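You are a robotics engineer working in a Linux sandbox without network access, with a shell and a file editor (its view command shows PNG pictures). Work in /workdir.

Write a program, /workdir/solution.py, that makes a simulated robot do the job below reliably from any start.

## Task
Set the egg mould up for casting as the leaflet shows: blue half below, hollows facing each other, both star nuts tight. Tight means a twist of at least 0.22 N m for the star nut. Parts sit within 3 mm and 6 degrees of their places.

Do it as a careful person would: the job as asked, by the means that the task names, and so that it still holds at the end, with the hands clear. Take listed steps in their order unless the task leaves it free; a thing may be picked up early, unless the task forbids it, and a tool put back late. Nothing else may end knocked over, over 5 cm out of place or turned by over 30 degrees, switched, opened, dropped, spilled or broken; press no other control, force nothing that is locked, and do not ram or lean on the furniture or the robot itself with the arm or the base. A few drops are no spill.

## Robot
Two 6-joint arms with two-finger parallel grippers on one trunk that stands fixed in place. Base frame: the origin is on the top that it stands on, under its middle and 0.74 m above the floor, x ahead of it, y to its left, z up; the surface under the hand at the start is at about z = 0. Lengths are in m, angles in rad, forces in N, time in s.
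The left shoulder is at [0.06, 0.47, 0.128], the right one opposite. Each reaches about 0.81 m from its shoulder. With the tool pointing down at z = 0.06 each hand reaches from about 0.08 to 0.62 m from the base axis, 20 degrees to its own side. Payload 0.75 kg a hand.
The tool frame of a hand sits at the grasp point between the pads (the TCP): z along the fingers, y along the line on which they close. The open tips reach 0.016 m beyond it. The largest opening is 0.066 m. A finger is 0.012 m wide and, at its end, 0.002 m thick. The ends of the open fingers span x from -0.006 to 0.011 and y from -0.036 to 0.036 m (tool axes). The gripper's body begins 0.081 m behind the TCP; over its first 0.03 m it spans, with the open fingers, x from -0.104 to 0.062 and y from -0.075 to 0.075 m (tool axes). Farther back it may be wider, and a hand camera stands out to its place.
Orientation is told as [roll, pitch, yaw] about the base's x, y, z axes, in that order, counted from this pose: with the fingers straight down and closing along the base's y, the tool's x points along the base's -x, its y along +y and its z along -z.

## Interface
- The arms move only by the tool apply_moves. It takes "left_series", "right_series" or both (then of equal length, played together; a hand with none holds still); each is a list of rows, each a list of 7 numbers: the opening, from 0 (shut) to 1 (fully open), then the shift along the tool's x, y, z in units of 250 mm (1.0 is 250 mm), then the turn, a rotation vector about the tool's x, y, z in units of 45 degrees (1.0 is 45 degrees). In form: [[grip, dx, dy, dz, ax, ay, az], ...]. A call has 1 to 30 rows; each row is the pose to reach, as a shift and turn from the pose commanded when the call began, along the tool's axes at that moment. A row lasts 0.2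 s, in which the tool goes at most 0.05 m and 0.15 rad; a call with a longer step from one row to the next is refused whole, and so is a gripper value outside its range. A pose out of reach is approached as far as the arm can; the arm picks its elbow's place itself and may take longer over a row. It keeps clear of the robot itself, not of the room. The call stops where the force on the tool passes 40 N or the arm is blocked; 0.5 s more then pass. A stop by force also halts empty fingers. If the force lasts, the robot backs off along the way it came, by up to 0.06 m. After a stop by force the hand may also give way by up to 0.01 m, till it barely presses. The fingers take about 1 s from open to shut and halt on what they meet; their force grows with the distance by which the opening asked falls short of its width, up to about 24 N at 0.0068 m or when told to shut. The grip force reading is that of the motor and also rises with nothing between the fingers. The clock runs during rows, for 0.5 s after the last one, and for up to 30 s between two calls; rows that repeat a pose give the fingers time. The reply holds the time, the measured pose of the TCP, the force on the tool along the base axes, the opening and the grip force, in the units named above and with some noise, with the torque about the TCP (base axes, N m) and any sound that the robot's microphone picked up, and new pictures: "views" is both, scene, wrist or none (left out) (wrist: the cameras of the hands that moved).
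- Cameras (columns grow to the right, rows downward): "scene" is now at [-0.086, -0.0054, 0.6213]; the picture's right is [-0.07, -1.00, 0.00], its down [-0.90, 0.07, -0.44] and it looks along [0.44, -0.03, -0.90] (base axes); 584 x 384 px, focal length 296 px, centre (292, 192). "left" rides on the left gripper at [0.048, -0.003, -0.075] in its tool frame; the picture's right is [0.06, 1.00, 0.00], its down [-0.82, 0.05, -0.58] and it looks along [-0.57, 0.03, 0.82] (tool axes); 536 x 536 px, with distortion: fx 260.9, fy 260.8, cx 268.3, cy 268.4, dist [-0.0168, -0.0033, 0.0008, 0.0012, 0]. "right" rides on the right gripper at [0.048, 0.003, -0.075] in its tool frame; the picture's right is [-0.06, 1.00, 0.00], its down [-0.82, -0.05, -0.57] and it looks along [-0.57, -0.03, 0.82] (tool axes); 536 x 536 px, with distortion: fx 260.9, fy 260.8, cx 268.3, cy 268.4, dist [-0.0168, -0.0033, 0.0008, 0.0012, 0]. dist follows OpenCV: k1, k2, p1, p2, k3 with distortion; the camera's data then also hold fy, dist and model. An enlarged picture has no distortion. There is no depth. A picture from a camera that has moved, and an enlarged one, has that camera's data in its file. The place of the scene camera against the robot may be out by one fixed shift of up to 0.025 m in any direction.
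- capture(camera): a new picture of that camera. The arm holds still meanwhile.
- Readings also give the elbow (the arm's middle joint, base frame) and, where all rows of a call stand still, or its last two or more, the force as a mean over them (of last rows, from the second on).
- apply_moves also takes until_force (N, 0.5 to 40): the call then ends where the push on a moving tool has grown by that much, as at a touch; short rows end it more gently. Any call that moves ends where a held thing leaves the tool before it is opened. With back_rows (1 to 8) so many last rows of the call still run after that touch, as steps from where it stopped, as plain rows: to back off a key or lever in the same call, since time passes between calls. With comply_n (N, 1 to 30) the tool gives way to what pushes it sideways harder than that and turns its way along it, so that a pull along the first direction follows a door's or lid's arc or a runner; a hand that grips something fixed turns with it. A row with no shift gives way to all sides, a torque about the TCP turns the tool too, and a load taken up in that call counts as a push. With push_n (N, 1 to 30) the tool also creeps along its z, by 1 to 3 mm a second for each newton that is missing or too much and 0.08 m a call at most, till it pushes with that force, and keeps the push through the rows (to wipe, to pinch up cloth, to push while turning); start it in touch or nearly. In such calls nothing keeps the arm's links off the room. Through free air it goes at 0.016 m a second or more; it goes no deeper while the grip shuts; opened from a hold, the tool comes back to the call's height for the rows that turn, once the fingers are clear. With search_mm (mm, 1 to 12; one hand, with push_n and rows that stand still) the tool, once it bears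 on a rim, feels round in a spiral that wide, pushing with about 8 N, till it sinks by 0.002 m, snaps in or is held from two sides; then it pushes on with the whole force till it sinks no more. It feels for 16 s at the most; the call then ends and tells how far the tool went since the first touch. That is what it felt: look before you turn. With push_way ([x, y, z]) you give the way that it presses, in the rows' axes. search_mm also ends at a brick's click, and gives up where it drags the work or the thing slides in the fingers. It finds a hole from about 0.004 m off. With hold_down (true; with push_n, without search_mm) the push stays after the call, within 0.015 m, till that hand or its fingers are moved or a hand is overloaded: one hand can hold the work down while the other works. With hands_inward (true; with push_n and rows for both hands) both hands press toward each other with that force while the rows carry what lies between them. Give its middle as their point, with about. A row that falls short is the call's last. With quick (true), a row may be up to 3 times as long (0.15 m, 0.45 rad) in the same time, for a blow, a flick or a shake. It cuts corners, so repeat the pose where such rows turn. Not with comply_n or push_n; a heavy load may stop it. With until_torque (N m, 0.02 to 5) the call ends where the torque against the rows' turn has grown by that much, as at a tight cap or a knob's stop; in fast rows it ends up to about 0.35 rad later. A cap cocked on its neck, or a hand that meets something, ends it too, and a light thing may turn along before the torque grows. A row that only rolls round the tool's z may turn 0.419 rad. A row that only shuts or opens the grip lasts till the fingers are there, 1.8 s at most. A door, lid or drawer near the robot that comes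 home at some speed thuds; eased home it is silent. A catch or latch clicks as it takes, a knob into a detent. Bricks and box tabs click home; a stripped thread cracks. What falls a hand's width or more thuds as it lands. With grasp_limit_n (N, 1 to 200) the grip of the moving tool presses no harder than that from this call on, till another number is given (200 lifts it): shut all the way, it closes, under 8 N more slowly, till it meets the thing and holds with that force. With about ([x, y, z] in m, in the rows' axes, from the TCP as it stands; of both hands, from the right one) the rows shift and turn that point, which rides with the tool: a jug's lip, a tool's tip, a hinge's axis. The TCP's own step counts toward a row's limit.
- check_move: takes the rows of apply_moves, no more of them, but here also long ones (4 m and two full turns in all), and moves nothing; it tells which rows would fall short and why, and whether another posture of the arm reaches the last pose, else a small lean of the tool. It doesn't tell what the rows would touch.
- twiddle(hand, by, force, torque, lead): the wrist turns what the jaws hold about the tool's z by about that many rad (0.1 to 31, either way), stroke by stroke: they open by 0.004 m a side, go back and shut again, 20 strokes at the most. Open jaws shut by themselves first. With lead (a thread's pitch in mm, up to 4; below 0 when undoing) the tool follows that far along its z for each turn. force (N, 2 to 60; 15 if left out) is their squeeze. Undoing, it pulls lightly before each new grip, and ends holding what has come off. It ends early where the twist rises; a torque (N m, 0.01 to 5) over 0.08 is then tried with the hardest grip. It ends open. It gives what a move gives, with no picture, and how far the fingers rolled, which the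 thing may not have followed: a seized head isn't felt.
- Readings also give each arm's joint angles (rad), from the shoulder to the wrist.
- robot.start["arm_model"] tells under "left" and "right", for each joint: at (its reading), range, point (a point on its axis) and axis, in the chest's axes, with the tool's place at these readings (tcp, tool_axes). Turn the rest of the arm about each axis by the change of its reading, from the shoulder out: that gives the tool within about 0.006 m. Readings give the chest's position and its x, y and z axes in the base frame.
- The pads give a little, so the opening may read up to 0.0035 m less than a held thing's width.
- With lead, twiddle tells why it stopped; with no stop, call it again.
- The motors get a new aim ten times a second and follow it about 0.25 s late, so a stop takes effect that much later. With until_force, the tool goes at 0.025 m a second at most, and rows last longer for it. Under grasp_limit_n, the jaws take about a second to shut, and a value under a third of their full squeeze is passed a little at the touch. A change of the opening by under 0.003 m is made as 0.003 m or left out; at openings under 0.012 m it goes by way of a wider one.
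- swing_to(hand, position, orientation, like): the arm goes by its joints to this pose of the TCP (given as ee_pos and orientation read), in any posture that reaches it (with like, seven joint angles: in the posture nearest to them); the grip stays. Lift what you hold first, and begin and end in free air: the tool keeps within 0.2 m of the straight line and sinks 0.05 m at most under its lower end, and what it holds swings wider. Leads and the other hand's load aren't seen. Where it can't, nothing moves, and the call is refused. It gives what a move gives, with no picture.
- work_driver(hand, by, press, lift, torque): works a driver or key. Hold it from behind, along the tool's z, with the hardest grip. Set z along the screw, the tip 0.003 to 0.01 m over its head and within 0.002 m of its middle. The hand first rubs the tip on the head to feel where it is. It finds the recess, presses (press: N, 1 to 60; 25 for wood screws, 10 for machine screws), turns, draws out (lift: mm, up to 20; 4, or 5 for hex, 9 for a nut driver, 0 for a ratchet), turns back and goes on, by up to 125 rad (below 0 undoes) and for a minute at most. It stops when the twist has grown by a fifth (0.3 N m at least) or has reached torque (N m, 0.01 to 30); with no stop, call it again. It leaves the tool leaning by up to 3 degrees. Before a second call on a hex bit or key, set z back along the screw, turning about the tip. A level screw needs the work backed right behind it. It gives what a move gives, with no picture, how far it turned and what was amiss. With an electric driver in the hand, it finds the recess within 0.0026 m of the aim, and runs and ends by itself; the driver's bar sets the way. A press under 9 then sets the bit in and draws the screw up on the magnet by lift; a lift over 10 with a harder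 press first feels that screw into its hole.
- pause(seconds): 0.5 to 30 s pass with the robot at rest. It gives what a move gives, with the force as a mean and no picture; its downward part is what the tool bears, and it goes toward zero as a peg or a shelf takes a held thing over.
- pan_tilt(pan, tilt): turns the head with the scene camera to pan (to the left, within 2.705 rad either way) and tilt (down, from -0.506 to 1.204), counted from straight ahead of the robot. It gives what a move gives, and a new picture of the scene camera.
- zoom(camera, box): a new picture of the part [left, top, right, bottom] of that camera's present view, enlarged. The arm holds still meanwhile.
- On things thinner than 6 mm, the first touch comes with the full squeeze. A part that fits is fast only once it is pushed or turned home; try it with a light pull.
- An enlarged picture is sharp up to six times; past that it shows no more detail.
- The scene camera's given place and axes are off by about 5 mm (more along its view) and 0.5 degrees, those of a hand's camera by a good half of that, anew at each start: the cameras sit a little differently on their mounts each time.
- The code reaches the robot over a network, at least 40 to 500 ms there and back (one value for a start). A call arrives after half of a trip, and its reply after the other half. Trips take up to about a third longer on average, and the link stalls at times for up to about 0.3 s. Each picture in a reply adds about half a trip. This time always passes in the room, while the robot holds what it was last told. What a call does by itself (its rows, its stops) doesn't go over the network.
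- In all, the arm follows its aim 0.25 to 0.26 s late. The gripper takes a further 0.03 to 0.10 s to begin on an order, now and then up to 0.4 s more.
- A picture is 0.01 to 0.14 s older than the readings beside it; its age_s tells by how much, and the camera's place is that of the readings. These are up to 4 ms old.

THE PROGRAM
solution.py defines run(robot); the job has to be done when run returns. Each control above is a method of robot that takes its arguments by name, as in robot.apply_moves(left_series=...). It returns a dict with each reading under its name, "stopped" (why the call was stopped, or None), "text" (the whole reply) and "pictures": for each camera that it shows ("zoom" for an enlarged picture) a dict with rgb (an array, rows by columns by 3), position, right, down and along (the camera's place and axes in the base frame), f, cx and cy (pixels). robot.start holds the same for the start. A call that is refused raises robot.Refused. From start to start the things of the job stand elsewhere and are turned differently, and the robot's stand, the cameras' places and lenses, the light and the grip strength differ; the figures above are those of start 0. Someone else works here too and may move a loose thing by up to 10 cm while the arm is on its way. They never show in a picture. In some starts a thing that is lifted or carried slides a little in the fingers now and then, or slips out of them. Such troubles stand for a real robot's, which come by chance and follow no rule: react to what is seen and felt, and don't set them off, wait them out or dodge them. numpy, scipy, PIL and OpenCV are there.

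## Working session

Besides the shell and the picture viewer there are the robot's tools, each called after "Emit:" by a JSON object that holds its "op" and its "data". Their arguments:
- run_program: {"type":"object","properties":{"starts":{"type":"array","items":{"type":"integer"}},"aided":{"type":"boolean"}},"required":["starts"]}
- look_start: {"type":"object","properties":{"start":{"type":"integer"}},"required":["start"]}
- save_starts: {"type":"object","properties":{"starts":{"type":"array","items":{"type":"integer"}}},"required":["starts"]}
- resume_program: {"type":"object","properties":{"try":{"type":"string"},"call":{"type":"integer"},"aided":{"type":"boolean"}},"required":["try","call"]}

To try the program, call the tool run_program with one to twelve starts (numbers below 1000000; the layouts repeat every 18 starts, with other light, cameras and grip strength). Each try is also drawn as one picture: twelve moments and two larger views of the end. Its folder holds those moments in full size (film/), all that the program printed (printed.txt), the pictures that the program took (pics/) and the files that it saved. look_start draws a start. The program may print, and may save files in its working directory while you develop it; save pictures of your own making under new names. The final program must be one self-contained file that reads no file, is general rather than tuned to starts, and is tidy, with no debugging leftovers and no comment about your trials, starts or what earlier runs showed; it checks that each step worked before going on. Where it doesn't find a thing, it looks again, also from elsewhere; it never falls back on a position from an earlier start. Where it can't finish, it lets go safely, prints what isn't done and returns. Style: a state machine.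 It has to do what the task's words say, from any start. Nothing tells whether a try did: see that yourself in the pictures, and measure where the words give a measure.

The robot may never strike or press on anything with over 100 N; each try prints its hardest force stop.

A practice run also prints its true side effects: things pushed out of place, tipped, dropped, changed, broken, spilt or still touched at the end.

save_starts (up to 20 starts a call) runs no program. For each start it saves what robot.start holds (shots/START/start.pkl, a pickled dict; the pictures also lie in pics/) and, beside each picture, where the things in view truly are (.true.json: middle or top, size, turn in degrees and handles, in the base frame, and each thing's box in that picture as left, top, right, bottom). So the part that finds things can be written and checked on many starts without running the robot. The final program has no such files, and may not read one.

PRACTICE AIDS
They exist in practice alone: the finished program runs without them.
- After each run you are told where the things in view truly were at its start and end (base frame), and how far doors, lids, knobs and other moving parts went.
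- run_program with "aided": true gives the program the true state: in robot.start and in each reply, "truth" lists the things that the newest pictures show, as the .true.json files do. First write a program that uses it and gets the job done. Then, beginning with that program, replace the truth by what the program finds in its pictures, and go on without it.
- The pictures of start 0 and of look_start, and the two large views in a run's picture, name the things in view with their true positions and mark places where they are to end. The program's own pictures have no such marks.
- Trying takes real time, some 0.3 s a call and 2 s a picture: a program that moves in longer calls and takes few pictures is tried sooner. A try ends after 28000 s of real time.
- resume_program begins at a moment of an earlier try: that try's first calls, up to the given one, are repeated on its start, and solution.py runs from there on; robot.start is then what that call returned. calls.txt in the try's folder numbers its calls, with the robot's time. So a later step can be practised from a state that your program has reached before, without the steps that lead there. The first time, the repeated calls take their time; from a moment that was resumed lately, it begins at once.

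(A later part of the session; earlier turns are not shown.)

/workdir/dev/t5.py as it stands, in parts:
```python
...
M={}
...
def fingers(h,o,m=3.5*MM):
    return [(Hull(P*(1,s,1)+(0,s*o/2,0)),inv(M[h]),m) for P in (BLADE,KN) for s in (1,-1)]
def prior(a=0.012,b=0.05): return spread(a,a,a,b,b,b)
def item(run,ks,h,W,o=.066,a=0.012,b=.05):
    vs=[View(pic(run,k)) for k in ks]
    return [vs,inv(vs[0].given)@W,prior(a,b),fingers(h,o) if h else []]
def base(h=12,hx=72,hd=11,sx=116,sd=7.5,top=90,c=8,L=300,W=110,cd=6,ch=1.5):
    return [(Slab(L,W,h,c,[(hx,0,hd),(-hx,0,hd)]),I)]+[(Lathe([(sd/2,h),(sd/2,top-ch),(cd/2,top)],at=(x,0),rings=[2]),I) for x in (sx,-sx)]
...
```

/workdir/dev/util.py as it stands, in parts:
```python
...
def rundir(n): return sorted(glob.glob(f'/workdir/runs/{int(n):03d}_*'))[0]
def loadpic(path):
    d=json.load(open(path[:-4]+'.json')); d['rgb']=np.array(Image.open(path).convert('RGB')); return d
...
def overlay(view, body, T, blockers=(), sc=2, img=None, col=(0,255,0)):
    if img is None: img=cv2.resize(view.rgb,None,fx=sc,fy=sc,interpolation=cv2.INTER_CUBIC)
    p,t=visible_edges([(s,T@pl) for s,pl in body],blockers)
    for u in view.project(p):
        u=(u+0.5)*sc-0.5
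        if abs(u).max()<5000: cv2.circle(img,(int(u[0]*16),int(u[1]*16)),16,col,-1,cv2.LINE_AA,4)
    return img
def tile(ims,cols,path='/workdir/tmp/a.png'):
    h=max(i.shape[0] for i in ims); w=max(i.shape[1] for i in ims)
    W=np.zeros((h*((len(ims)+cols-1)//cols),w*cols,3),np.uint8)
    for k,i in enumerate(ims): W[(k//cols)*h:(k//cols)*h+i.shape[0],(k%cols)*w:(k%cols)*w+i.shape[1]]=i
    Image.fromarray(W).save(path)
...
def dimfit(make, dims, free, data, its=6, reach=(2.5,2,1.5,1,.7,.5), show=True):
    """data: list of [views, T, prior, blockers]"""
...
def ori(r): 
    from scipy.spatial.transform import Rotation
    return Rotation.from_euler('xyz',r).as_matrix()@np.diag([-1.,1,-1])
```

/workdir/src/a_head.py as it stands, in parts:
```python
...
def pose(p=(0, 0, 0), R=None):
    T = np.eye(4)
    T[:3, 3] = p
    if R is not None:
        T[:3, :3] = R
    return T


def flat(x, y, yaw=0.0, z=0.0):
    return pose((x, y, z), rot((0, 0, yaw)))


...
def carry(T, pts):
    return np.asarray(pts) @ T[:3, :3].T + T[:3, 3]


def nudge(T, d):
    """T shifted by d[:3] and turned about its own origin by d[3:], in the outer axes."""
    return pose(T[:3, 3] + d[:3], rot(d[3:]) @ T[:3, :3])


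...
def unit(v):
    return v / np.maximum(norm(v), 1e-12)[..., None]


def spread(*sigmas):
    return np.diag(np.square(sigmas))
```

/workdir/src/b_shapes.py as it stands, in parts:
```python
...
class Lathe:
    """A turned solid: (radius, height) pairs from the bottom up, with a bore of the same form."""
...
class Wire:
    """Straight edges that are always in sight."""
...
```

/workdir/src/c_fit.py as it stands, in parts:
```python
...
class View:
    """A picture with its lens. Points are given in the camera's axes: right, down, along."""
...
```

View /workdir/tmp/a.png

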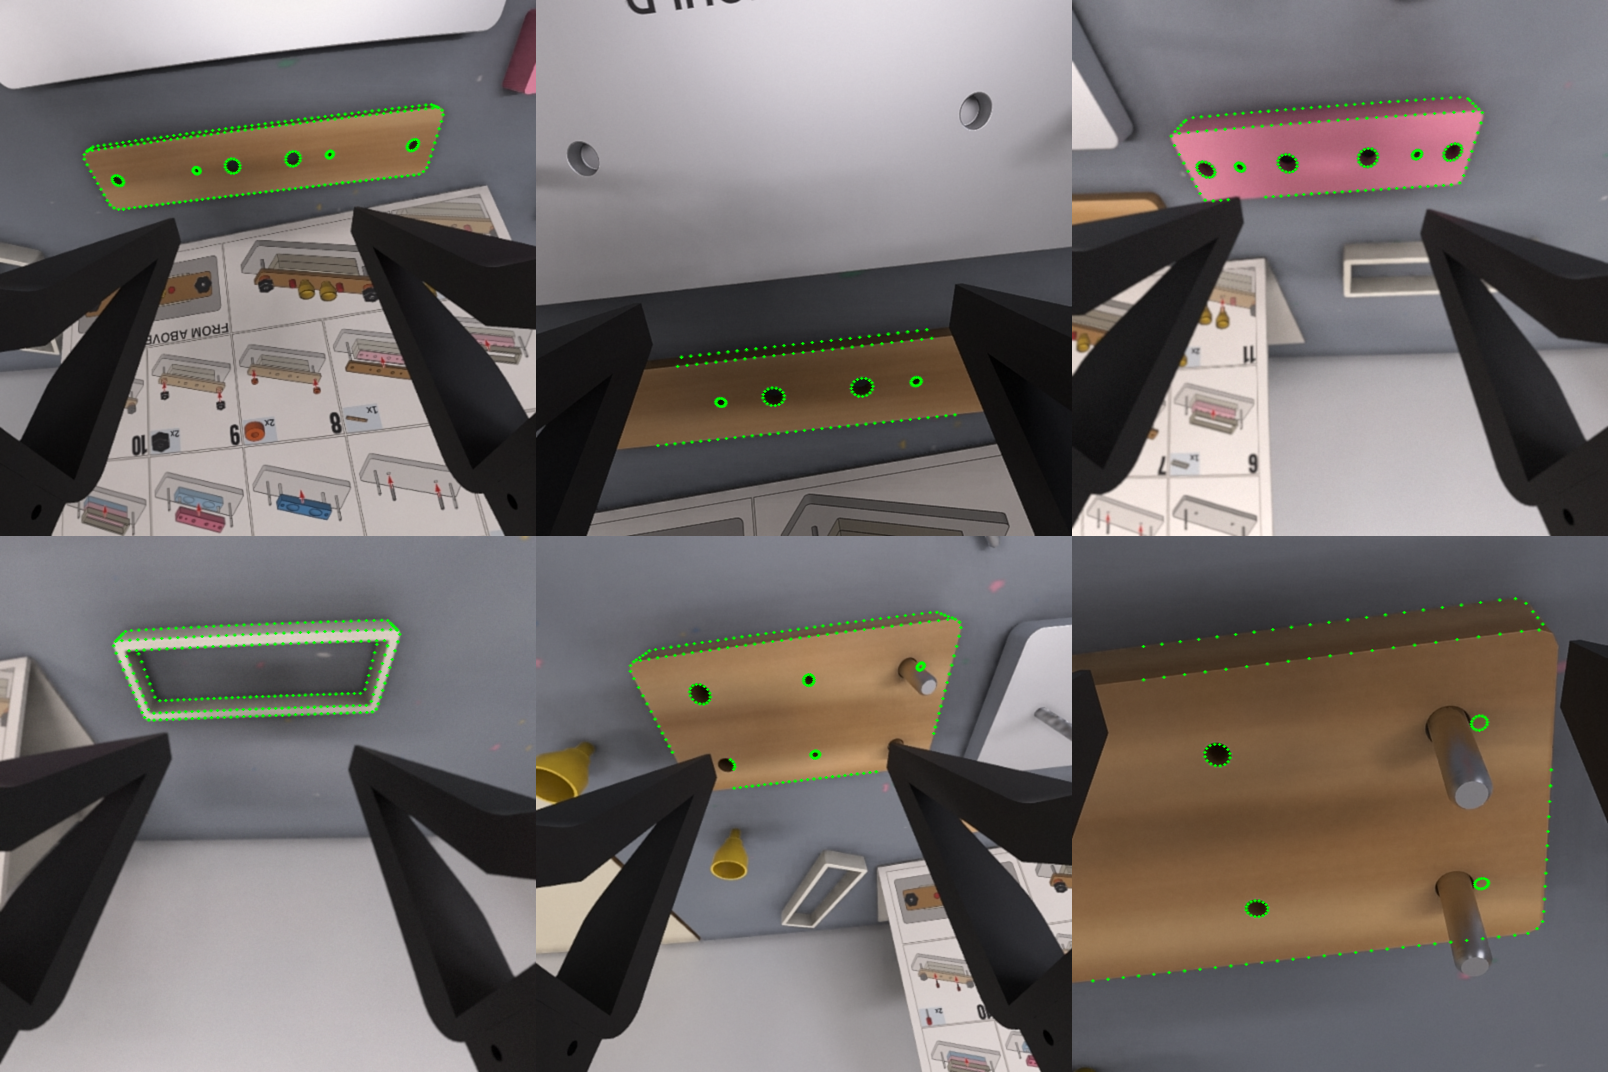

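```bash
cd /workdir; cat > dev/t7.py <<'EOF'
exec(open('/workdir/dev/t5.py').read().split("if __name__")[0])
ims=[]
def do(make,d,data,show=(0,),n=2,sc=1,free=None):
    for _ in range(n): d,Ts=dimfit(make,d,free or list(d),data)
    for i in show: ims.append(overlay(data[i][0][-1],make(**d),Ts[i],data[i][3],sc=sc))
def P(x,y,z=0,yaw=0): return flat(x,y,yaw*DEG,z)
def spacer(h=9,d=9): return [(Lathe([(12,0),(12,h)],[(d/2,0),(d/2,h)]),I)]
W=P(.161,-.228)
do(spacer,dict(h=9,d=9),[item(5,[49],'right',W),item(3,[14],'right',W)])
def nut(h=17,R=16.3,w=1.2,d=9): return [(Lathe([(R,0),(R,h)],[(d/2,0),(d/2,h)],lobes=w),I)]
W=P(.293,.217,0,38)
do(nut,dict(h=17,R=16.4,w=1.2,d=9),[item(5,[95],'left',W),item(5,[97],'left',W),item(3,[26],'left',W)],(0,1),free=['h','w','d'])
def spout(r0=5.5,z1=14,r1=9,z2=16,z3=38,wall=1.8,rc=4.8,zc=1): return [(Lathe([(rc,0),(r0,zc),(r0,z1),(r1,z1+.01),(r1,z2),(17,z3),(17,50)],[(3,0),(3,z2),(17-wall,z3),(17-wall,50)],rings=[0,3,6]),I)]
W=P(.437,-.387)
do(spout,dict(r0=5.5,z1=14,r1=9,z2=17,z3=38,wall=1.8,rc=4.8),[item(5,[53],'right',W),item(5,[55],'right',W),item(3,[18],'right',W)],(0,1,2))
def core(r=2.5,rt=1.2,zt=3,zh=30,c=1): return [(Lathe([(rt,0),(r,zt),(r,zh),(7,zh+.01),(7,46-c),(7-c,46)],rings=[0,3,5]),I)]
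def lying(x,y,yaw): return P(x,y,.007,yaw)@pose(R=rot((np.pi/2,0,0)))@pose((0,0,-.023))
W=lying(.213,-.205,-48)
print(W)
do(core,dict(r=2.5,rt=1.2,zt=3,zh=30,c=1),[item(5,[44],'right',W,b=.1),item(5,[47],'right',W,b=.1),item(3,[14],'right',W,b=.1)],(0,1))
def pin(rt=3.7,zc=3): return [(Lathe([(5,20),(5,52-zc),(rt,52)],rings=[0,2]),I)]
W=P(.281,-.234,.004)
do(pin,dict(rt=3.7,zc=3),[item(5,[42],'right',W),item(3,[16],'right',W)],(0,))
tile(ims,3)
EOF
time python3 dev/t7.py
```

```text
{'h': (8.99, 0.09), 'd': (8.96, 0.07)}
{'h': (9.0, 0.09), 'd': (8.96, 0.07)}
{'h': (13.4, 0.1), 'w': (1.24, 0.02), 'd': (8.7, 0.06)}
{'h': (13.29, 0.1), 'w': (1.24, 0.02), 'd': (8.7, 0.06)}
{'r0': (5.54, 0.03), 'z1': (15.97, 0.08), 'r1': (8.97, 0.04), 'z2': (18.91, 0.14), 'z3': (36.13, 0.1), 'wall': (1.92, 0.02), 'rc': (5.08, 0.09)}
{'r0': (5.55, 0.03), 'z1': (15.96, 0.08), 'r1': (8.97, 0.04), 'z2': (18.89, 0.14), 'z3': (36.13, 0.1), 'wall': (1.92, 0.02), 'rc': (5.09, 0.09)}
[[ 0.6691  0.     -0.7431  0.2301]
 [-0.7431  0.     -0.6691 -0.1896]
 [ 0.      1.      0.      0.007 ]
 [ 0.      0.      0.      1.    ]]
{'r': (1.62, 0.02), 'rt': (1.07, 0.07), 'zt': (1.66, 3.16), 'zh': (29.95, 0.07), 'c': (0.78, 0.06)}
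{'r': (1.62, 0.02), 'rt': (1.07, 0.07), 'zt': (1.66, 3.16), 'zh': (29.97, 0.07), 'c': (0.46, 0.06)}
{'rt': (3.69, 0.05), 'zc': (2.54, 0.22)}
{'rt': (3.69, 0.05), 'zc': (2.5, 0.22)}
real	0m4.609s
user	0m7.056s
sys	0m0.088s
```

View /workdir/tmp/a.png

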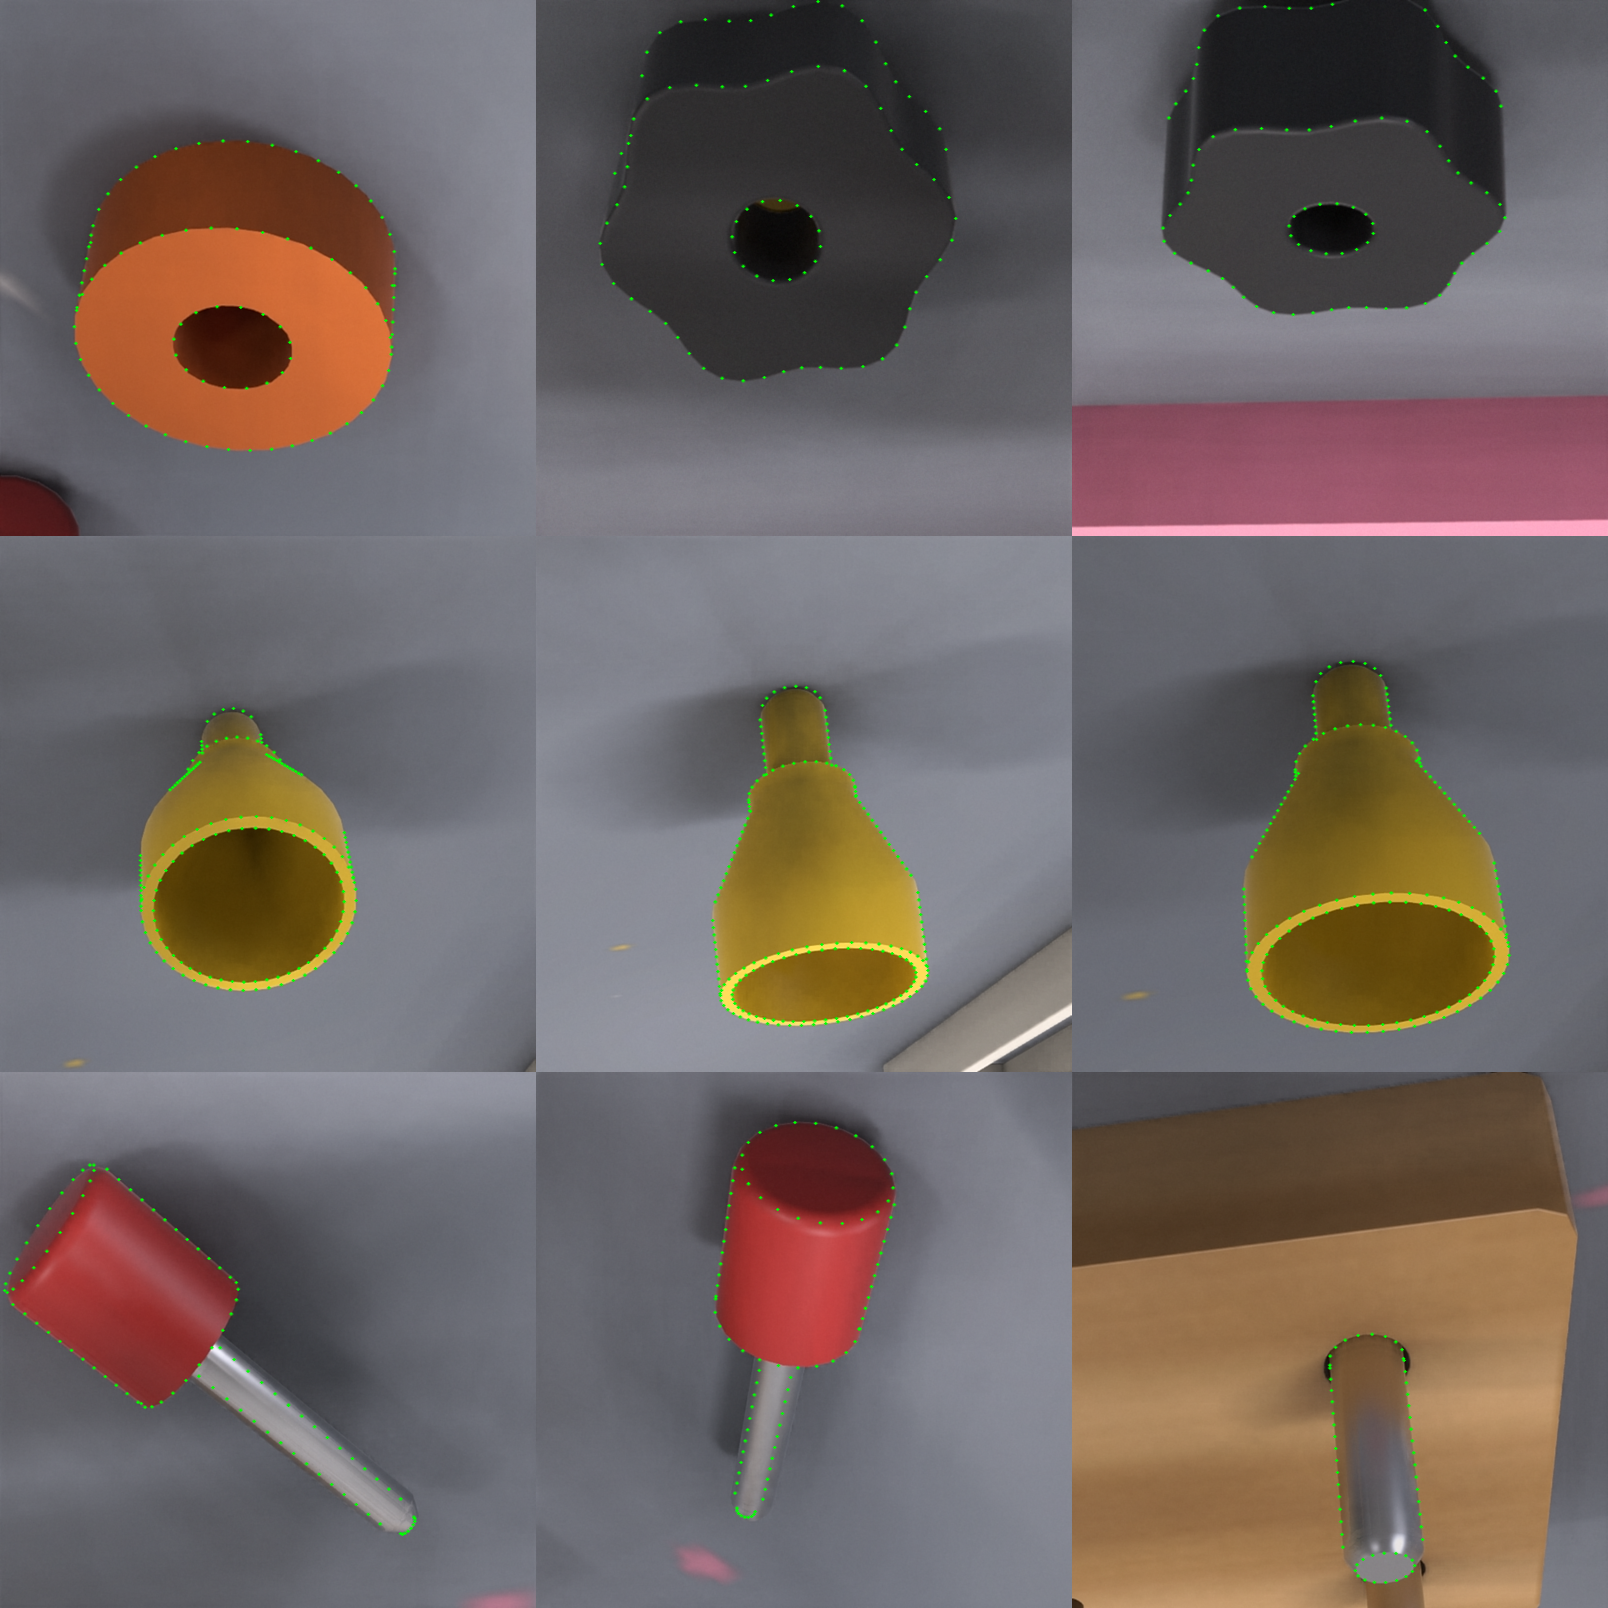

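```bash
cd /workdir; cat > dev/t8.py <<'EOF'
exec(open('/workdir/dev/t5.py').read().split("if __name__")[0])
st=pickle.load(open('/workdir/shots/2/start.pkl','rb'))
log=pickle.load(open(rundir(5)+'/log.pkl','rb'))
JO=[0,1,3,4,5,6]
def fk(h,q):
    m=st['arm_model'][h]; T=pose((0,0,0.128)); J=[]
    for j,a in zip(JO,q):
        ax=unit(np.array(m['axis'][j])); p=np.array(m['point'][j]); J.append((T[:3,:3]@ax,carry(T,p)))
        R=rot(ax*(a-m['at'][j])); T=T@pose(p-R@p,R)
    T=T@pose(m['tcp'],Rotation.from_matrix(np.array(m['tool_axes']).T).as_matrix())
    return T,np.array([np.r_[np.cross(a,T[:3,3]-p),a] for a,p in J]).T
def ik(h,T,q):
    q=np.array(q)
    for _ in range(8):
        A,J=fk(h,q); q=q+np.linalg.solve(J,gap(T,A))
    return q
P=np.array([[8.88,0.19,16.33],[-1.1,-.17,15.46],[-23.45,6.17,-45],[16.37,20.02,-24]])*MM
def fbody(o): return [(Wire([[(P[i][0],s*(P[i][1]+o/2),P[i][2]) for i in seg] for seg in [(0,1),(1,2),(0,3)] for s in (1,-1)]),I)]
d=dict(h=17.2,hx=74,hd=11,sx=118,sd=7.6,top=96,c=8.4,W=109.8,cd=5.8)
B=flat(0.323,-0.012,-np.pi/2)
files=sorted(f for f in glob.glob(rundir(5)+'/pics/*.png') if '/000_' not in f)
ents=[(l,c) for l in log for c in l[3]]
assert len(files)==len(ents)
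out=[]
for f,(l,c) in zip(files,ents):
    k=int(f.split('/')[-1][:3])
    if c=='zoom' or not (k<=38 or 58<=k<=87): continue
    v=View(loadpic(f)); r=l[2]; h=c
    T=pose(r[h+'_ee_pos'],ori(r[h+'_orientation'])); q=np.array(r[h+'_joint angles'])[JO]
    C=inv(M[h]); J=np.eye(6); J[:3,3:]=np.cross(np.eye(3),C[:3,3]).T
    ff=Fit([v],fbody(r[h+'_opening']),C,J@spread(.003,.003,.003,.005,.005,.005)@J.T)
    fb=Fit([v],base(**d),inv(v.given)@B,prior(),fingers(h,r[h+'_opening']))
    out.append(dict(k=k,h=h,T=T,q=q,given=v.given,mount=inv(ff.pose),ms=ff.support,base=fb.pose,info=fb.information,sup=fb.support,F=r[h+'_contact_force']))
pickle.dump(out,open('/workdir/tmp/cal.pkl','wb'))
for h in HANDS:
    o=[x for x in out if x['h']==h]
    g=np.array([gap(x['mount'],M[h]) for x in o if x['ms']>.6]); Mh=nudge(M[h],np.median(g,0)); print(h,np.median(g,0)*1e3,g.std(0)*1e3)
    print('given mount',np.array([gap(inv(x['T'])@x['given'],M[h]) for x in o]).mean(0)*1e3,np.array([gap(inv(x['T'])@x['given'],M[h]) for x in o]).std(0)*1e3)
    print('fk err',np.array([gap(fk(h,x['q'])[0],x['T']) for x in o]).mean(0)*1e3,np.array([gap(fk(h,x['q'])[0],x['T']) for x in o]).std(0)*1e3)
    for x in o:
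        Tt=B@inv(x['base'])@inv(Mh); q0=ik(h,x['T'],x['q'])
        print(x['k'],f"{x['sup']:.2f}",np.round(q0,2),np.round(np.degrees(ik(h,Tt,x['q'])-q0),2),np.round(gap(Tt,x['T'])[:3]*1e3,1))
EOF
time python3 dev/t8.py
```

```text
left [-5.0262  2.4745  2.7646 -1.2563 -0.653  -6.919 ] [0.0222 0.0471 0.0428 0.4566 0.3931 0.2394]
given mount [0.2551 0.2509 0.2844 0.0255 0.105  1.8219] [0.3658 0.4325 0.1839 1.2048 0.7673 0.4349]
fk err [ 0.1452  0.125  -0.0826  0.4209 -0.2472  0.3172] [0.256  0.2011 0.3573 1.1871 0.9411 1.0345]
58 0.89 [ 1.1   0.81  0.48 -0.01  1.87  1.09] [-0.19 -0.4   0.81 -0.1  -0.05 -3.21] [ 1.1  2.6 -0.2]
59 0.88 [ 1.3   0.56  0.99 -0.29  1.55  1.29] [-0.36  0.02 -0.23  0.16  0.45 -3.42] [2.4 1.9 0.9]
61 0.89 [1.08 0.89 0.29 0.01 1.99 1.1 ] [-0.25 -0.87  1.87 -0.14 -0.57 -3.18] [ 1.7  2.9 -0.7]
62 0.85 [ 1.23  0.58  1.09 -0.27  1.43  0.46] [-0.25  0.03 -0.11  0.03  0.31 -3.24] [1.8 1.6 0.3]
63 0.86 [ 1.4   0.14  1.96 -0.83  0.75  1.1 ] [-0.59  0.12 -0.75  0.99  0.16 -4.13] [ 3.5 -1.   2. ]
65 0.88 [ 1.23  0.54  1.1  -0.27  1.42 -0.32] [-0.28  0.11 -0.22  0.17  0.33 -3.36] [ 1.7  1.2 -0. ]
66 0.83 [ 1.13  0.06  1.65 -0.14  1.06 -0.44] [-0.44  0.27 -0.25  0.32  0.32 -3.81] [ 2.3  1.  -1. ]
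67 0.83 [ 0.94 -0.07  2.08  0.27  0.54 -0.91] [-0.3   0.58 -0.57  0.72  1.01 -4.42] [ 0.4 -0.3 -1.9]
69 0.92 [ 1.22  0.54  1.06 -0.26  1.45 -1.07] [-0.2   0.13 -0.29  0.01  0.5  -3.23] [1.4 1.4 0.3]
70 0.89 [ 1.22  0.57  1.01 -0.27  1.48 -1.77] [-0.15  0.29 -0.54 -0.09  0.72 -3.14] [1.3 1.2 0.2]
71 0.88 [ 1.18  0.27  1.5  -0.21  1.11 -0.29] [-0.64  0.54 -1.06  0.87  1.08 -4.26] [3.1 0.6 0.4]
74 0.85 [ 1.25  0.59  1.   -0.27  1.48  2.05] [-0.32  0.1  -0.37  0.06  0.49 -3.52] [2.4 1.5 0.9]
76 0.82 [ 1.14  0.26  1.43 -0.09  1.12  2.52] [-1.14  0.49 -0.96  1.39  1.14 -4.83] [5.1 2.3 0.2]
77 0.89 [ 1.24  0.57  1.07 -0.26  1.43  1.27] [-0.15  0.07 -0.2  -0.13  0.4  -3.14] [1.5 1.3 0.5]
78 0.88 [ 1.22  0.58  1.04 -0.27  1.45  1.24] [-0.14 -0.07  0.07 -0.08  0.18 -3.29] [1.1 1.5 0.3]
80 0.89 [ 1.23  0.58  1.06 -0.27  1.44  1.26] [-0.22  0.04 -0.16 -0.19  0.36 -3.24] [2.2 1.7 0.6]
81 0.90 [ 1.25  0.58  1.09 -0.27  1.43  1.28] [-0.33  0.03 -0.21  0.04  0.35 -3.38] [2.5 1.6 0.8]
82 0.90 [ 1.24  0.58  1.08 -0.27  1.43  1.27] [-0.13 -0.05  0.04 -0.17  0.24 -3.24] [1.3 1.6 0.3]
83 0.90 [ 1.24  0.55  1.13 -0.27  1.41  1.27] [-0.22 -0.04  0.04 -0.05  0.11 -3.36] [1.8 1.4 0.1]
84 0.88 [ 1.24  0.56  1.08 -0.27  1.43  1.27] [-0.25  0.02 -0.11 -0.06  0.29 -3.38] [2.1 1.6 0.4]
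86 0.89 [ 1.25  0.56  1.04 -0.27  1.48  1.26] [-0.24 -0.06  0.04 -0.14  0.2  -3.25] [2.2 1.9 0.5]
87 0.89 [ 1.25  0.57  1.05 -0.27  1.45  1.26] [-0.23  0.1  -0.3  -0.05  0.46 -3.36] [2.  1.4 0.6]
right [-1.3324  1.2917  1.0113 -2.449   1.6743  2.4236] [0.0643 0.0288 0.0807 0.2648 0.5973 0.2516]
given mount [-0.2239 -0.3502 -0.6158 -0.3713  0.4851  1.8023] [0.3808 0.3508 0.1226 0.8812 0.913  0.716 ]
fk err [ 0.1256 -0.0737 -0.0704 -0.1373 -0.0481 -0.2279] [0.2802 0.2793 0.3754 1.1605 0.8987 1.0413]
1 0.92 [ 1.07  0.63  0.79 -0.01  1.72  1.07] [-0.91 -1.23  2.46  2.5  -1.94  1.37] [-0.9 -0.8 -1.4]
2 0.92 [ 1.28  0.45  1.14 -0.29  1.49  1.29] [-0.83 -0.75  1.4   2.53 -1.51  1.57] [-1.7 -0.6 -3.2]
3 0.91 [0.99 0.9  0.26 0.11 2.05 1.05] [-0.81 -2.61  5.49  2.12 -3.34  1.13] [ 0.6  0.5 -0.9]
5 0.81 [ 1.15  0.53  1.12 -0.16  1.46  0.37] [-0.88 -0.48  1.08  2.59 -1.14  1.48] [-1.3 -0.3 -2.6]
6 0.87 [ 1.31  0.05  1.98 -0.6   0.72  0.86] [-1.07 -0.42  0.5   3.35 -0.93  0.62] [-0.5 -2.9 -2.8]
7 0.88 [ 1.14  0.5   1.13 -0.16  1.45 -0.41] [-0.95 -0.44  0.95  2.62 -0.93  1.35] [-1.  -0.7 -2.3]
9 0.82 [ 1.    0.05  1.63  0.02  1.14 -0.6 ] [-0.67 -0.53  1.11  2.08 -1.23  1.68] [-1.6  0.1 -1.4]
10 0.82 [ 0.81 -0.08  2.05  0.47  0.69 -1.11] [-0.75 -0.28  0.75  2.35 -0.82  1.34] [ 1.5 -1.   0.5]
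11 0.98 [ 1.13  0.5   1.1  -0.15  1.48 -1.15] [-0.69 -0.46  1.04  2.26 -0.93  1.69] [-2.  -0.3 -2.4]
13 0.94 [ 1.13  0.53  1.04 -0.16  1.5  -1.86] [-0.59 -0.76  1.6   1.98 -1.35  1.87] [-2.1 -0.7 -2.5]
14 0.89 [ 1.08  0.24  1.49 -0.07  1.17 -0.43] [-0.8  -0.43  0.93  2.36 -0.97  1.51] [-1.4 -0.5 -1.6]
17 0.77 [ 1.17  0.54  1.03 -0.16  1.51  1.96] [-0.78 -0.99  1.95  2.25 -1.79  1.58] [-1.3 -1.  -2.4]
19 0.92 [1.03 0.25 1.41 0.05 1.19 2.39] [-0.77 -0.64  1.26  2.23 -1.39  1.36] [-0.8 -0.2 -0.5]
20 0.91 [ 1.16  0.52  1.11 -0.16  1.46  1.18] [-0.73 -0.9   1.85  2.27 -1.79  1.62] [-1.8 -0.8 -2.7]
22 0.88 [ 1.14  0.53  1.08 -0.16  1.47  1.16] [-0.72 -0.91  1.83  2.28 -1.77  1.63] [-1.9 -0.5 -2.5]
23 0.92 [ 1.16  0.53  1.09 -0.16  1.47  1.17] [-0.75 -0.97  1.92  2.21 -1.88  1.64] [-1.5 -0.8 -2.4]
24 0.94 [ 1.18  0.53  1.13 -0.16  1.45  1.19] [-0.78 -0.85  1.72  2.29 -1.76  1.63] [-1.4 -0.7 -2.6]
25 0.92 [ 1.16  0.53  1.11 -0.16  1.46  1.18] [-0.72 -0.95  1.9   2.32 -1.86  1.61] [-2.1 -0.7 -2.6]
26 0.91 [ 1.16  0.55  1.05 -0.16  1.48  1.17] [-0.73 -1.01  2.01  2.22 -1.86  1.74] [-1.7 -1.  -2.5]
28 0.92 [ 1.16  0.55  1.1  -0.16  1.46  1.17] [-0.74 -0.85  1.77  2.26 -1.77  1.61] [-1.6 -0.6 -2.7]
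29 0.91 [ 1.16  0.53  1.08 -0.16  1.5   1.17] [-0.73 -0.88  1.83  2.27 -1.82  1.72] [-1.8 -0.4 -2.8]
30 0.91 [ 1.16  0.53  1.1  -0.16  1.46  1.17] [-0.74 -0.87  1.68  2.27 -1.67  1.59] [-1.7 -0.6 -2.1]
32 0.71 [ 1.12  0.56  1.09 -0.16  1.44  1.14] [-0.86 -0.76  1.55  2.47 -1.6   1.53] [-1.1 -0.5 -2.4]
34 0.70 [ 1.12  0.56  1.09 -0.16  1.43  1.14] [-0.84 -0.77  1.54  2.44 -1.54  1.52] [-1.2 -0.7 -2.2]
35 0.71 [ 1.12  0.56  1.09 -0.16  1.43  1.14] [-0.85 -0.71  1.43  2.46 -1.46  1.48] [-1.1 -0.5 -2.2]
36 0.70 [ 1.12  0.56  1.09 -0.16  1.43  1.14] [-0.86 -0.74  1.47  2.47 -1.51  1.5 ] [-1.1 -0.6 -2.1]
38 0.71 [ 1.12  0.56  1.09 -0.16  1.43  1.14] [-0.83 -0.7   1.4   2.42 -1.47  1.52] [-1.1 -0.4 -2.1]
real	0m9.543s
user	0m18.255s
sys	0m0.116s
```

```bash
cd /workdir; cat > dev/t9.py <<'EOF'
exec(open('/workdir/dev/t8.py').read().split("files=")[0])
out=pickle.load(open('/workdir/tmp/cal.pkl','rb'))
np.set_printoptions(precision=2)
for h in HANDS:
    o=[x for x in out if x['h']==h]
    g=np.array([gap(x['mount'],M[h]) for x in o if x['ms']>.6]); Mh=nudge(M[h],np.median(g,0))
    S=np.r_[1e3,1e3,1e3,[1/DEG]*3]
    for x in o:
        Tt=B@inv(x['base'])@inv(Mh); e=gap(Tt,x['T']); R=x['T'][:3,:3]
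        e2=gap(Tt,x['given']@inv(M[h])); e3=gap(fk(h,x['q'])[0],x['T']); e4=gap(x['given']@inv(M[h]),x['T'])
        if x['k'] in (34,35,36,38,3,61): continue
        print(x['k'],e*S,'tool',(R.T@e[:3])*1e3,(R.T@e[3:])/DEG,'vs given',e2[:3]*1e3,'fk-ee',e3[:3]*1e3,'giv-ee',e4[:3]*1e3)
EOF
time python3 dev/t9.py
```

```text
58 [ 1.06  2.59 -0.21  0.37  0.15 -2.99] tool [-1.04  2.59  0.26] [-0.36  0.09  3.  ] vs given [1.46 1.81 0.09] fk-ee [ 0.19  0.09 -0.31] giv-ee [-0.4   0.78 -0.3 ]
59 [ 2.36  1.89  0.88  1.15  0.34 -2.78] tool [-2.48  1.93 -0.09] [-0.29  0.24  3.  ] vs given [2.5  1.2  1.26] fk-ee [-0.06 -0.03 -0.4 ] giv-ee [-0.14  0.69 -0.38]
62 [ 1.78  1.57  0.26  1.05  0.21 -2.79] tool [-0.11  2.37  0.28] [-0.11  0.27  2.98] vs given [1.89 1.03 0.73] fk-ee [0.1  0.42 0.26] giv-ee [-0.11  0.54 -0.48]
63 [ 3.51 -0.99  2.02  1.67 -0.6  -1.97] tool [-3.5   2.13  0.75] [0.04 0.29 2.64] vs given [ 3.85 -1.58  2.72] fk-ee [-0.15  0.18 -0.23] giv-ee [-0.34  0.59 -0.7 ]
65 [ 1.69  1.2  -0.03  1.06  0.28 -2.86] tool [1.2  1.61 0.51] [0.24 0.23 3.04] vs given [2.12 0.85 0.37] fk-ee [ 0.09  0.03 -0.62] giv-ee [-0.43  0.34 -0.4 ]
66 [ 2.33  1.04 -1.03  1.17 -0.58 -3.  ] tool [1.46 1.95 1.29] [0.3  0.3  3.24] vs given [ 3.1   0.67 -0.66] fk-ee [ 0.3  -0.1  -0.33] giv-ee [-0.77  0.38 -0.37]
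67 [ 0.36 -0.29 -1.94  1.29 -1.17 -3.25] tool [ 0.81 -0.18  1.81] [0.89 0.37 3.56] vs given [ 0.76 -1.22 -1.65] fk-ee [0.42 0.25 0.4 ] giv-ee [-0.4   0.92 -0.29]
69 [ 1.41  1.43  0.29  1.17  0.18 -2.78] tool [2.02 0.1  0.12] [0.35 0.19 3.  ] vs given [1.63 0.86 0.54] fk-ee [ 0.43  0.36 -0.59] giv-ee [-0.22  0.57 -0.25]
70 [ 1.35  1.25  0.2   1.31  0.14 -2.69] tool [ 1.51 -1.05  0.2 ] [ 0.53 -0.02  2.95] vs given [1.74 0.89 0.77] fk-ee [ 0.53 -0.24  0.66] giv-ee [-0.4   0.36 -0.57]
71 [ 3.07  0.55  0.35  1.32  0.24 -3.02] tool [0.46 3.08 0.41] [0.78 0.48 3.18] vs given [3.34 0.32 0.74] fk-ee [ 0.26  0.32 -0.26] giv-ee [-0.27  0.23 -0.39]
74 [ 2.43  1.53  0.9   1.15  0.19 -2.93] tool [-2.91 -0.74 -0.16] [-0.3  -0.11  3.14] vs given [2.55 1.18 1.46] fk-ee [0.27 0.38 0.11] giv-ee [-0.11  0.35 -0.56]
76 [ 5.14  2.3   0.24  0.98  0.27 -3.18] tool [-3.38 -4.51  0.24] [-1.16 -0.05  3.13] vs given [5.31 1.55 0.79] fk-ee [ 0.54 -0.05 -0.3 ] giv-ee [-0.17  0.75 -0.55]
77 [ 1.55  1.33  0.5   1.12  0.01 -2.78] tool [-1.62  1.33 -0.04] [-0.34 -0.04  2.98] vs given [1.95 1.02 0.99] fk-ee [ 0.06  0.02 -0.18] giv-ee [-0.41  0.31 -0.49]
78 [ 1.15  1.51  0.3   1.09  0.06 -2.98] tool [-1.18  1.52  0.05] [-0.23 -0.    3.17] vs given [1.6  0.9  0.73] fk-ee [-0.13  0.34 -0.3 ] giv-ee [-0.46  0.61 -0.43]
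80 [ 2.22  1.66  0.58  1.15 -0.03 -2.83] tool [-2.28  1.67  0.08] [-0.35 -0.09  3.03] vs given [2.41 1.42 0.94] fk-ee [-0.32  0.03 -0.02] giv-ee [-0.19  0.24 -0.36]
81 [ 2.51  1.6   0.77  1.04  0.21 -2.83] tool [-2.6   1.63 -0.02] [-0.24  0.1   3.01] vs given [2.52 1.18 1.24] fk-ee [-0.06  0.07  0.19] giv-ee [-0.02  0.41 -0.47]
82 [ 1.3   1.6   0.33  1.13  0.03 -2.94] tool [-1.32  1.61  0.08] [-0.31 -0.07  3.13] vs given [1.52 0.84 0.8 ] fk-ee [0.44 0.2  0.48] giv-ee [-0.22  0.77 -0.47]
83 [ 1.81  1.43  0.14  1.02  0.13 -2.98] tool [-1.77  1.44  0.41] [-0.18  0.01  3.15] vs given [1.86 0.74 0.62] fk-ee [0.02 0.06 0.09] giv-ee [-0.05  0.69 -0.48]
84 [ 2.1   1.58  0.4   1.11  0.07 -2.93] tool [-2.13  1.58  0.21] [-0.28  0.01  3.12] vs given [2.2  1.43 0.96] fk-ee [-0.03  0.21 -0.56] giv-ee [-0.1   0.15 -0.56]
86 [ 2.2   1.87  0.45  1.09  0.01 -2.84] tool [-2.23  1.87  0.2 ] [-0.28 -0.07  3.03] vs given [2.29 1.27 0.69] fk-ee [ 0.55  0.5  -0.23] giv-ee [-0.1   0.6  -0.23]
87 [ 1.96  1.41  0.64  1.17  0.08 -2.88] tool [-2.05  1.42 -0.06] [-0.33  0.04  3.1 ] vs given [2.2  1.07 0.86] fk-ee [-0.12 -0.07 -0.11] giv-ee [-0.24  0.34 -0.22]
1 [-0.89 -0.8  -1.45  1.81  1.84 -1.98] tool [ 0.9  -0.78  1.45] [-1.81  1.85  1.98] vs given [-1.4  -0.13 -1.9 ] fk-ee [ 0.03 -0.17 -0.51] giv-ee [ 0.51 -0.67  0.45]
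2 [-1.67 -0.62 -3.16  1.93  2.18 -2.03] tool [ 2.52 -0.52  2.56] [-1.29  2.22  2.45] vs given [-1.71 -0.21 -3.68] fk-ee [-0.41  0.72  0.16] giv-ee [ 0.03 -0.4   0.52]
5 [-1.34 -0.29 -2.56  1.76  2.11 -2.41] tool [1.37 1.09 2.32] [-2.52  0.56  2.59] vs given [-1.67  0.17 -3.12] fk-ee [ 0.27 -0.32 -0.45] giv-ee [ 0.33 -0.46  0.55]
6 [-0.53 -2.91 -2.76  1.84  3.12 -2.62] tool [ 3.68 -1.3   1.07] [-1.5   1.24  4.02] vs given [-0.85 -2.39 -3.3 ] fk-ee [ 0.22 -0.17 -0.66] giv-ee [ 0.32 -0.52  0.54]
7 [-0.99 -0.68 -2.33  1.69  2.21 -2.32] tool [0.66 1.37 2.14] [-2.24 -1.25  2.56] vs given [-1.3  -0.19 -3.15] fk-ee [ 0.25 -0.05  0.01] giv-ee [ 0.31 -0.48  0.81]
9 [-1.61  0.07 -1.36  1.92  1.84 -2.54] tool [0.23 1.81 1.06] [-1.   -1.48  3.21] vs given [-1.97  0.77 -1.96] fk-ee [ 0.1  -0.23 -0.07] giv-ee [ 0.36 -0.7   0.59]
10 [ 1.55 -0.96  0.48  1.76  2.02 -3.13] tool [ 0.69 -1.6  -0.73] [ 0.18 -1.26  3.91] vs given [ 1.38 -0.37  0.05] fk-ee [-0.25  0.29  0.36] giv-ee [ 0.16 -0.6   0.43]
11 [-2.03 -0.26 -2.39  1.54  1.91 -2.3 ] tool [-1.4   1.97  2.02] [-0.69 -2.12  2.52] vs given [-1.9   0.03 -3.15] fk-ee [ 0.16 -0.23 -0.58] giv-ee [-0.13 -0.29  0.75]
13 [-2.1  -0.74 -2.53  1.6   1.58 -2.26] tool [-2.37  1.07  2.14] [ 0.95 -1.75  2.49] vs given [-2.12 -0.06 -3.12] fk-ee [ 0.34  0.11 -0.46] giv-ee [ 0.02 -0.68  0.6 ]
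14 [-1.4  -0.52 -1.58  1.76  2.11 -2.62] tool [0.84 1.6  1.21] [-1.65 -1.19  3.2 ] vs given [-1.66 -0.31 -2.37] fk-ee [ 0.34  0.06 -0.3 ] giv-ee [ 0.26 -0.21  0.79]
17 [-1.31 -1.03 -2.41  1.9   1.74 -2.11] tool [ 0.49 -1.92  2.15] [0.2  2.31 2.39] vs given [-1.58 -0.63 -2.92] fk-ee [ 0.4  -0.37 -0.2 ] giv-ee [ 0.28 -0.4   0.51]
19 [-0.76 -0.23 -0.5   1.94  1.87 -2.38] tool [-0.18 -0.86  0.34] [0.79 1.84 2.98] vs given [-0.92  0.08 -1.05] fk-ee [-0.11  0.39 -0.16] giv-ee [ 0.15 -0.3   0.55]
20 [-1.8  -0.76 -2.73  1.93  1.76 -2.23] tool [ 2.23 -0.77  2.39] [-1.51  1.79  2.51] vs given [-2.35 -0.   -3.17] fk-ee [-0.36  0.08 -0.43] giv-ee [ 0.55 -0.76  0.45]
22 [-1.87 -0.53 -2.49  1.98  1.73 -2.19] tool [ 2.26 -0.52  2.14] [-1.57  1.76  2.48] vs given [-1.89  0.04 -2.99] fk-ee [-0.07 -0.18 -0.16] giv-ee [ 0.02 -0.56  0.5 ]
23 [-1.49 -0.83 -2.43  1.99  1.66 -2.25] tool [ 1.87 -0.8   2.17] [-1.59  1.7   2.52] vs given [-1.49 -0.32 -3.06] fk-ee [-0.03 -0.07  0.22] giv-ee [ 0.   -0.51  0.63]
24 [-1.43 -0.7  -2.55  1.94  1.75 -2.36] tool [ 1.82 -0.63  2.31] [-1.54  1.82  2.58] vs given [-1.58 -0.14 -3.12] fk-ee [0.53 0.05 0.67] giv-ee [ 0.15 -0.57  0.57]
25 [-2.11 -0.65 -2.6   2.01  1.76 -2.23] tool [ 2.51 -0.62  2.23] [-1.6   1.82  2.5 ] vs given [-2.21 -0.03 -3.47] fk-ee [-0.15 -0.2  -0.05] giv-ee [ 0.11 -0.62  0.86]
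26 [-1.68 -0.99 -2.47  1.93  1.71 -2.27] tool [ 2.07 -0.97  2.15] [-1.52  1.73  2.55] vs given [-1.8  -0.29 -3.26] fk-ee [ 0.06 -0.49 -0.18] giv-ee [ 0.12 -0.7   0.79]
28 [-1.6  -0.6  -2.74  1.91  1.71 -2.26] tool [ 2.02 -0.52  2.46] [-1.53  1.78  2.49] vs given [-1.97  0.   -3.24] fk-ee [ 0.41 -0.21  0.08] giv-ee [ 0.38 -0.6   0.5 ]
29 [-1.76 -0.42 -2.83  1.96  1.7  -2.28] tool [ 2.19 -0.33  2.52] [-1.57  1.79  2.51] vs given [-1.77  0.09 -3.4 ] fk-ee [ 0.07  0.02 -0.19] giv-ee [ 0.01 -0.51  0.57]
30 [-1.67 -0.62 -2.12  1.93  1.73 -2.25] tool [ 2.   -0.57  1.83] [-1.54  1.78  2.5 ] vs given [-1.94 -0.2  -2.73] fk-ee [ 0.36 -0.3   0.42] giv-ee [ 0.27 -0.42  0.61]
32 [-1.15 -0.53 -2.41  2.05  1.87 -2.35] tool [ 1.54 -0.5   2.19] [-1.62  1.91  2.64] vs given [-1.51  0.13 -2.98] fk-ee [ 0.18 -0.36 -0.39] giv-ee [ 0.36 -0.66  0.57]
real	0m0.471s
user	0m0.638s
sys	0m0.028s
```

```bash
cd /workdir; cat > dev/t10.py <<'EOF'
exec(open('/workdir/dev/t8.py').read().split("files=")[0])
import matplotlib
EOF
python3 -c "import matplotlib; print(matplotlib.__version__)"; cat > dev/t10.py <<'EOF'
exec(open('/workdir/dev/t8.py').read().split("files=")[0])
np.set_printoptions(precision=1)
def rd(r,h): return pose(r[h+'_ee_pos'],ori(r[h+'_orientation']))
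for run in (5,4):
    log=pickle.load(open(rundir(run)+'/log.pkl','rb'))
    aim={h:rd(st,h) for h in HANDS}; prev={h:np.array(st[h+'_joint angles'])[JO] for h in HANDS}
    rec={h:[] for h in HANDS}
    for name,kw,r,_ in log:
        if name!='apply_moves': continue
        for h in HANDS:
            if h+'_series' in kw:
                row=np.array(kw[h+'_series'][-1]); 
                pre=np.array(kw[h+'_series'][-2]) if len(kw[h+'_series'])>1 else np.zeros(7)
                a0=aim[h]@pose(pre[1:4]*.25,rot(pre[4:]*np.pi/4))
                aim[h]=aim[h]@pose(row[1:4]*.25,rot(row[4:]*np.pi/4))
                q0=np.array(r[h+'_joint angles'])[JO]; q=ik(h,rd(r,h),q0); qc=ik(h,aim[h],q0)
                rec[h].append((q,qc-q,qc-ik(h,a0,q0),q-prev[h])); prev[h]=q
    for h in HANDS:
        if len(rec[h])<5: continue
        q,lag,dc,dq=map(np.array,zip(*rec[h]))
        if run==4: q,lag,dc,dq=q[:97],lag[:97],dc[:97],dq[:97]
        print(run,h)
        for j in range(6):
            th=0.01 if run==5 else 0.0012
            up=(dq[:,j]>th)&(dc[:,j]>th/3); dn=(dq[:,j]<-th)&(dc[:,j]<-th/3)
            f=lambda m: f"{m.sum():2d} {lag[m,j].mean()*1e3:6.1f}+-{lag[m,j].std()*1e3:4.1f}" if m.sum() else ''
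            print('  j',j,'up',f(up),'  down',f(dn))
        if run==5 and h=='right':
            for a,b,c in sorted(zip(map(tuple,q),lag,dc),key=lambda x:x[0][1]):
                if abs(c[1])>.004: print(np.round(np.array(a)[1:3]*100),b[1:3]*1e3,c[1:3]*1e3)
EOF
python3 dev/t10.py
```

```text
5 left
  j 0 up 12 -147.8+-68.7   down 10 -145.3+-56.1
  j 1 up 10  191.9+-93.7   down 14   85.3+-115.6
  j 2 up 16 -286.7+-117.7   down 12 -406.6+-172.7
  j 3 up  7  270.8+-96.8   down  7  308.7+-169.7
  j 4 up 12  295.5+-106.1   down 15  233.9+-108.3
  j 5 up 12 -231.0+-186.1   down 14 -241.9+-149.1
5 right
  j 0 up 12  -96.5+-52.4   down 12  -96.6+-24.1
  j 1 up 13  126.4+-75.7   down 11   27.5+-69.7
  j 2 up 15 -164.9+-69.3   down 17 -248.2+-115.7
  j 3 up  8 1544.1+-3697.8   down 10  247.6+-185.9
  j 4 up 13  204.1+-54.2   down 15  139.6+-71.3
  j 5 up 12 -219.1+-215.8   down 16 -1131.5+-3854.5
[-62. 211.] [ 243. -237.] [  33.3 -135.3]
[-33. 264.] [  51.4 -130.8] [-50.1 124.3]
[-29. 263.] [-107.3  -99.6] [-75.2  60.7]
[-28. 223.] [ 131.9 -185.8] [ 50.3 -79. ]
[-20. 251.] [ -43.2 -109.4] [-25.7  32.5]
[-19. 236.] [ -25.3 -111. ] [-119.5  149.4]
[-15. 215.] [ 155.  -176.3] [ 50.2 -31.1]
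[ -8. 205.] [  87.2 -150.1] [-31.9 139.2]
[ -3. 225.] [  13.  -123.1] [ 71.2 -41.6]
[  5. 163.] [ 109.9 -196.4] [-131.7  136.3]
[  5. 198.] [  -9.7 -118.4] [-112.9  189.2]
[ 24. 149.] [  79.  -186.4] [-29.6  42.9]
[ 25. 141.] [ 103.6 -210.6] [-60.2  79.9]
[ 35. 133.] [ 101.4 -215. ] [ 19.9 -30.6]
[ 45. 114.] [-29.5  10.2] [-50.6  90.8]
[ 50. 110.] [ 142. -283.] [ 125.8 -220.5]
[ 50. 113.] [ 118.6 -244.9] [ 117.9 -205. ]
[ 52. 111.] [ 117.4 -248.2] [ 17.6 -17.2]
[ 53. 111.] [ 106.8 -252.4] [ 24.8 -43.3]
[ 53. 113.] [  80.9 -226.5] [-24.8  43.3]
[ 53. 104.] [ 149.3 -293.5] [  6.6 -11.8]
[ 53. 112.] [  86.3 -229.2] [-59.2 120.9]
[ 53. 108.] [ 128.4 -264. ] [ 27.  -47.7]
[ 53. 109.] [ 100.7 -233.3] [-27.   47.7]
[ 53. 110.] [ 100.5 -244.8] [-8.8 65.8]
[ 53. 108.] [ 109.  -283.3] [  8.8 -65.8]
[ 54. 103.] [ 133.6 -277.6] [ 27.4 -46.4]
[ 55. 110.] [  87.6 -236.5] [-49.   86.9]
[ 55. 105.] [ 129.1 -274.6] [ 49.  -86.9]
[ 55. 109.] [ 123.9 -252.1] [ 44.9 -19.4]
[63. 79.] [-1.9  3.2] [ 130.5 -172.2]
[90. 26.] [-13900.7  27809.2] [-13737.6  27466.5]
[97. 26.] [ 333.1 -611.8] [ 168.3 -313.1]
4 right
  j 0 up 12    1.6+- 0.9   down 12   -2.9+- 0.9
  j 1 up 15    1.2+- 3.5   down 15  -25.4+- 7.6
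  j 2 up 37    8.1+- 4.1   down 39   -6.3+- 4.6
  j 3 up    down  1    4.3+- 0.0
  j 4 up 33    1.6+- 2.1   down 32   -6.0+- 2.9
  j 5 up  8   -0.2+- 1.3   down  8   -6.7+- 0.8Traceback (most recent call last):
  File "<string>", line 1, in <module>
    import matplotlib; print(matplotlib.__version__)
    ^^^^^^^^^^^^^^^^^
ModuleNotFoundError: No module named 'matplotlib'
```

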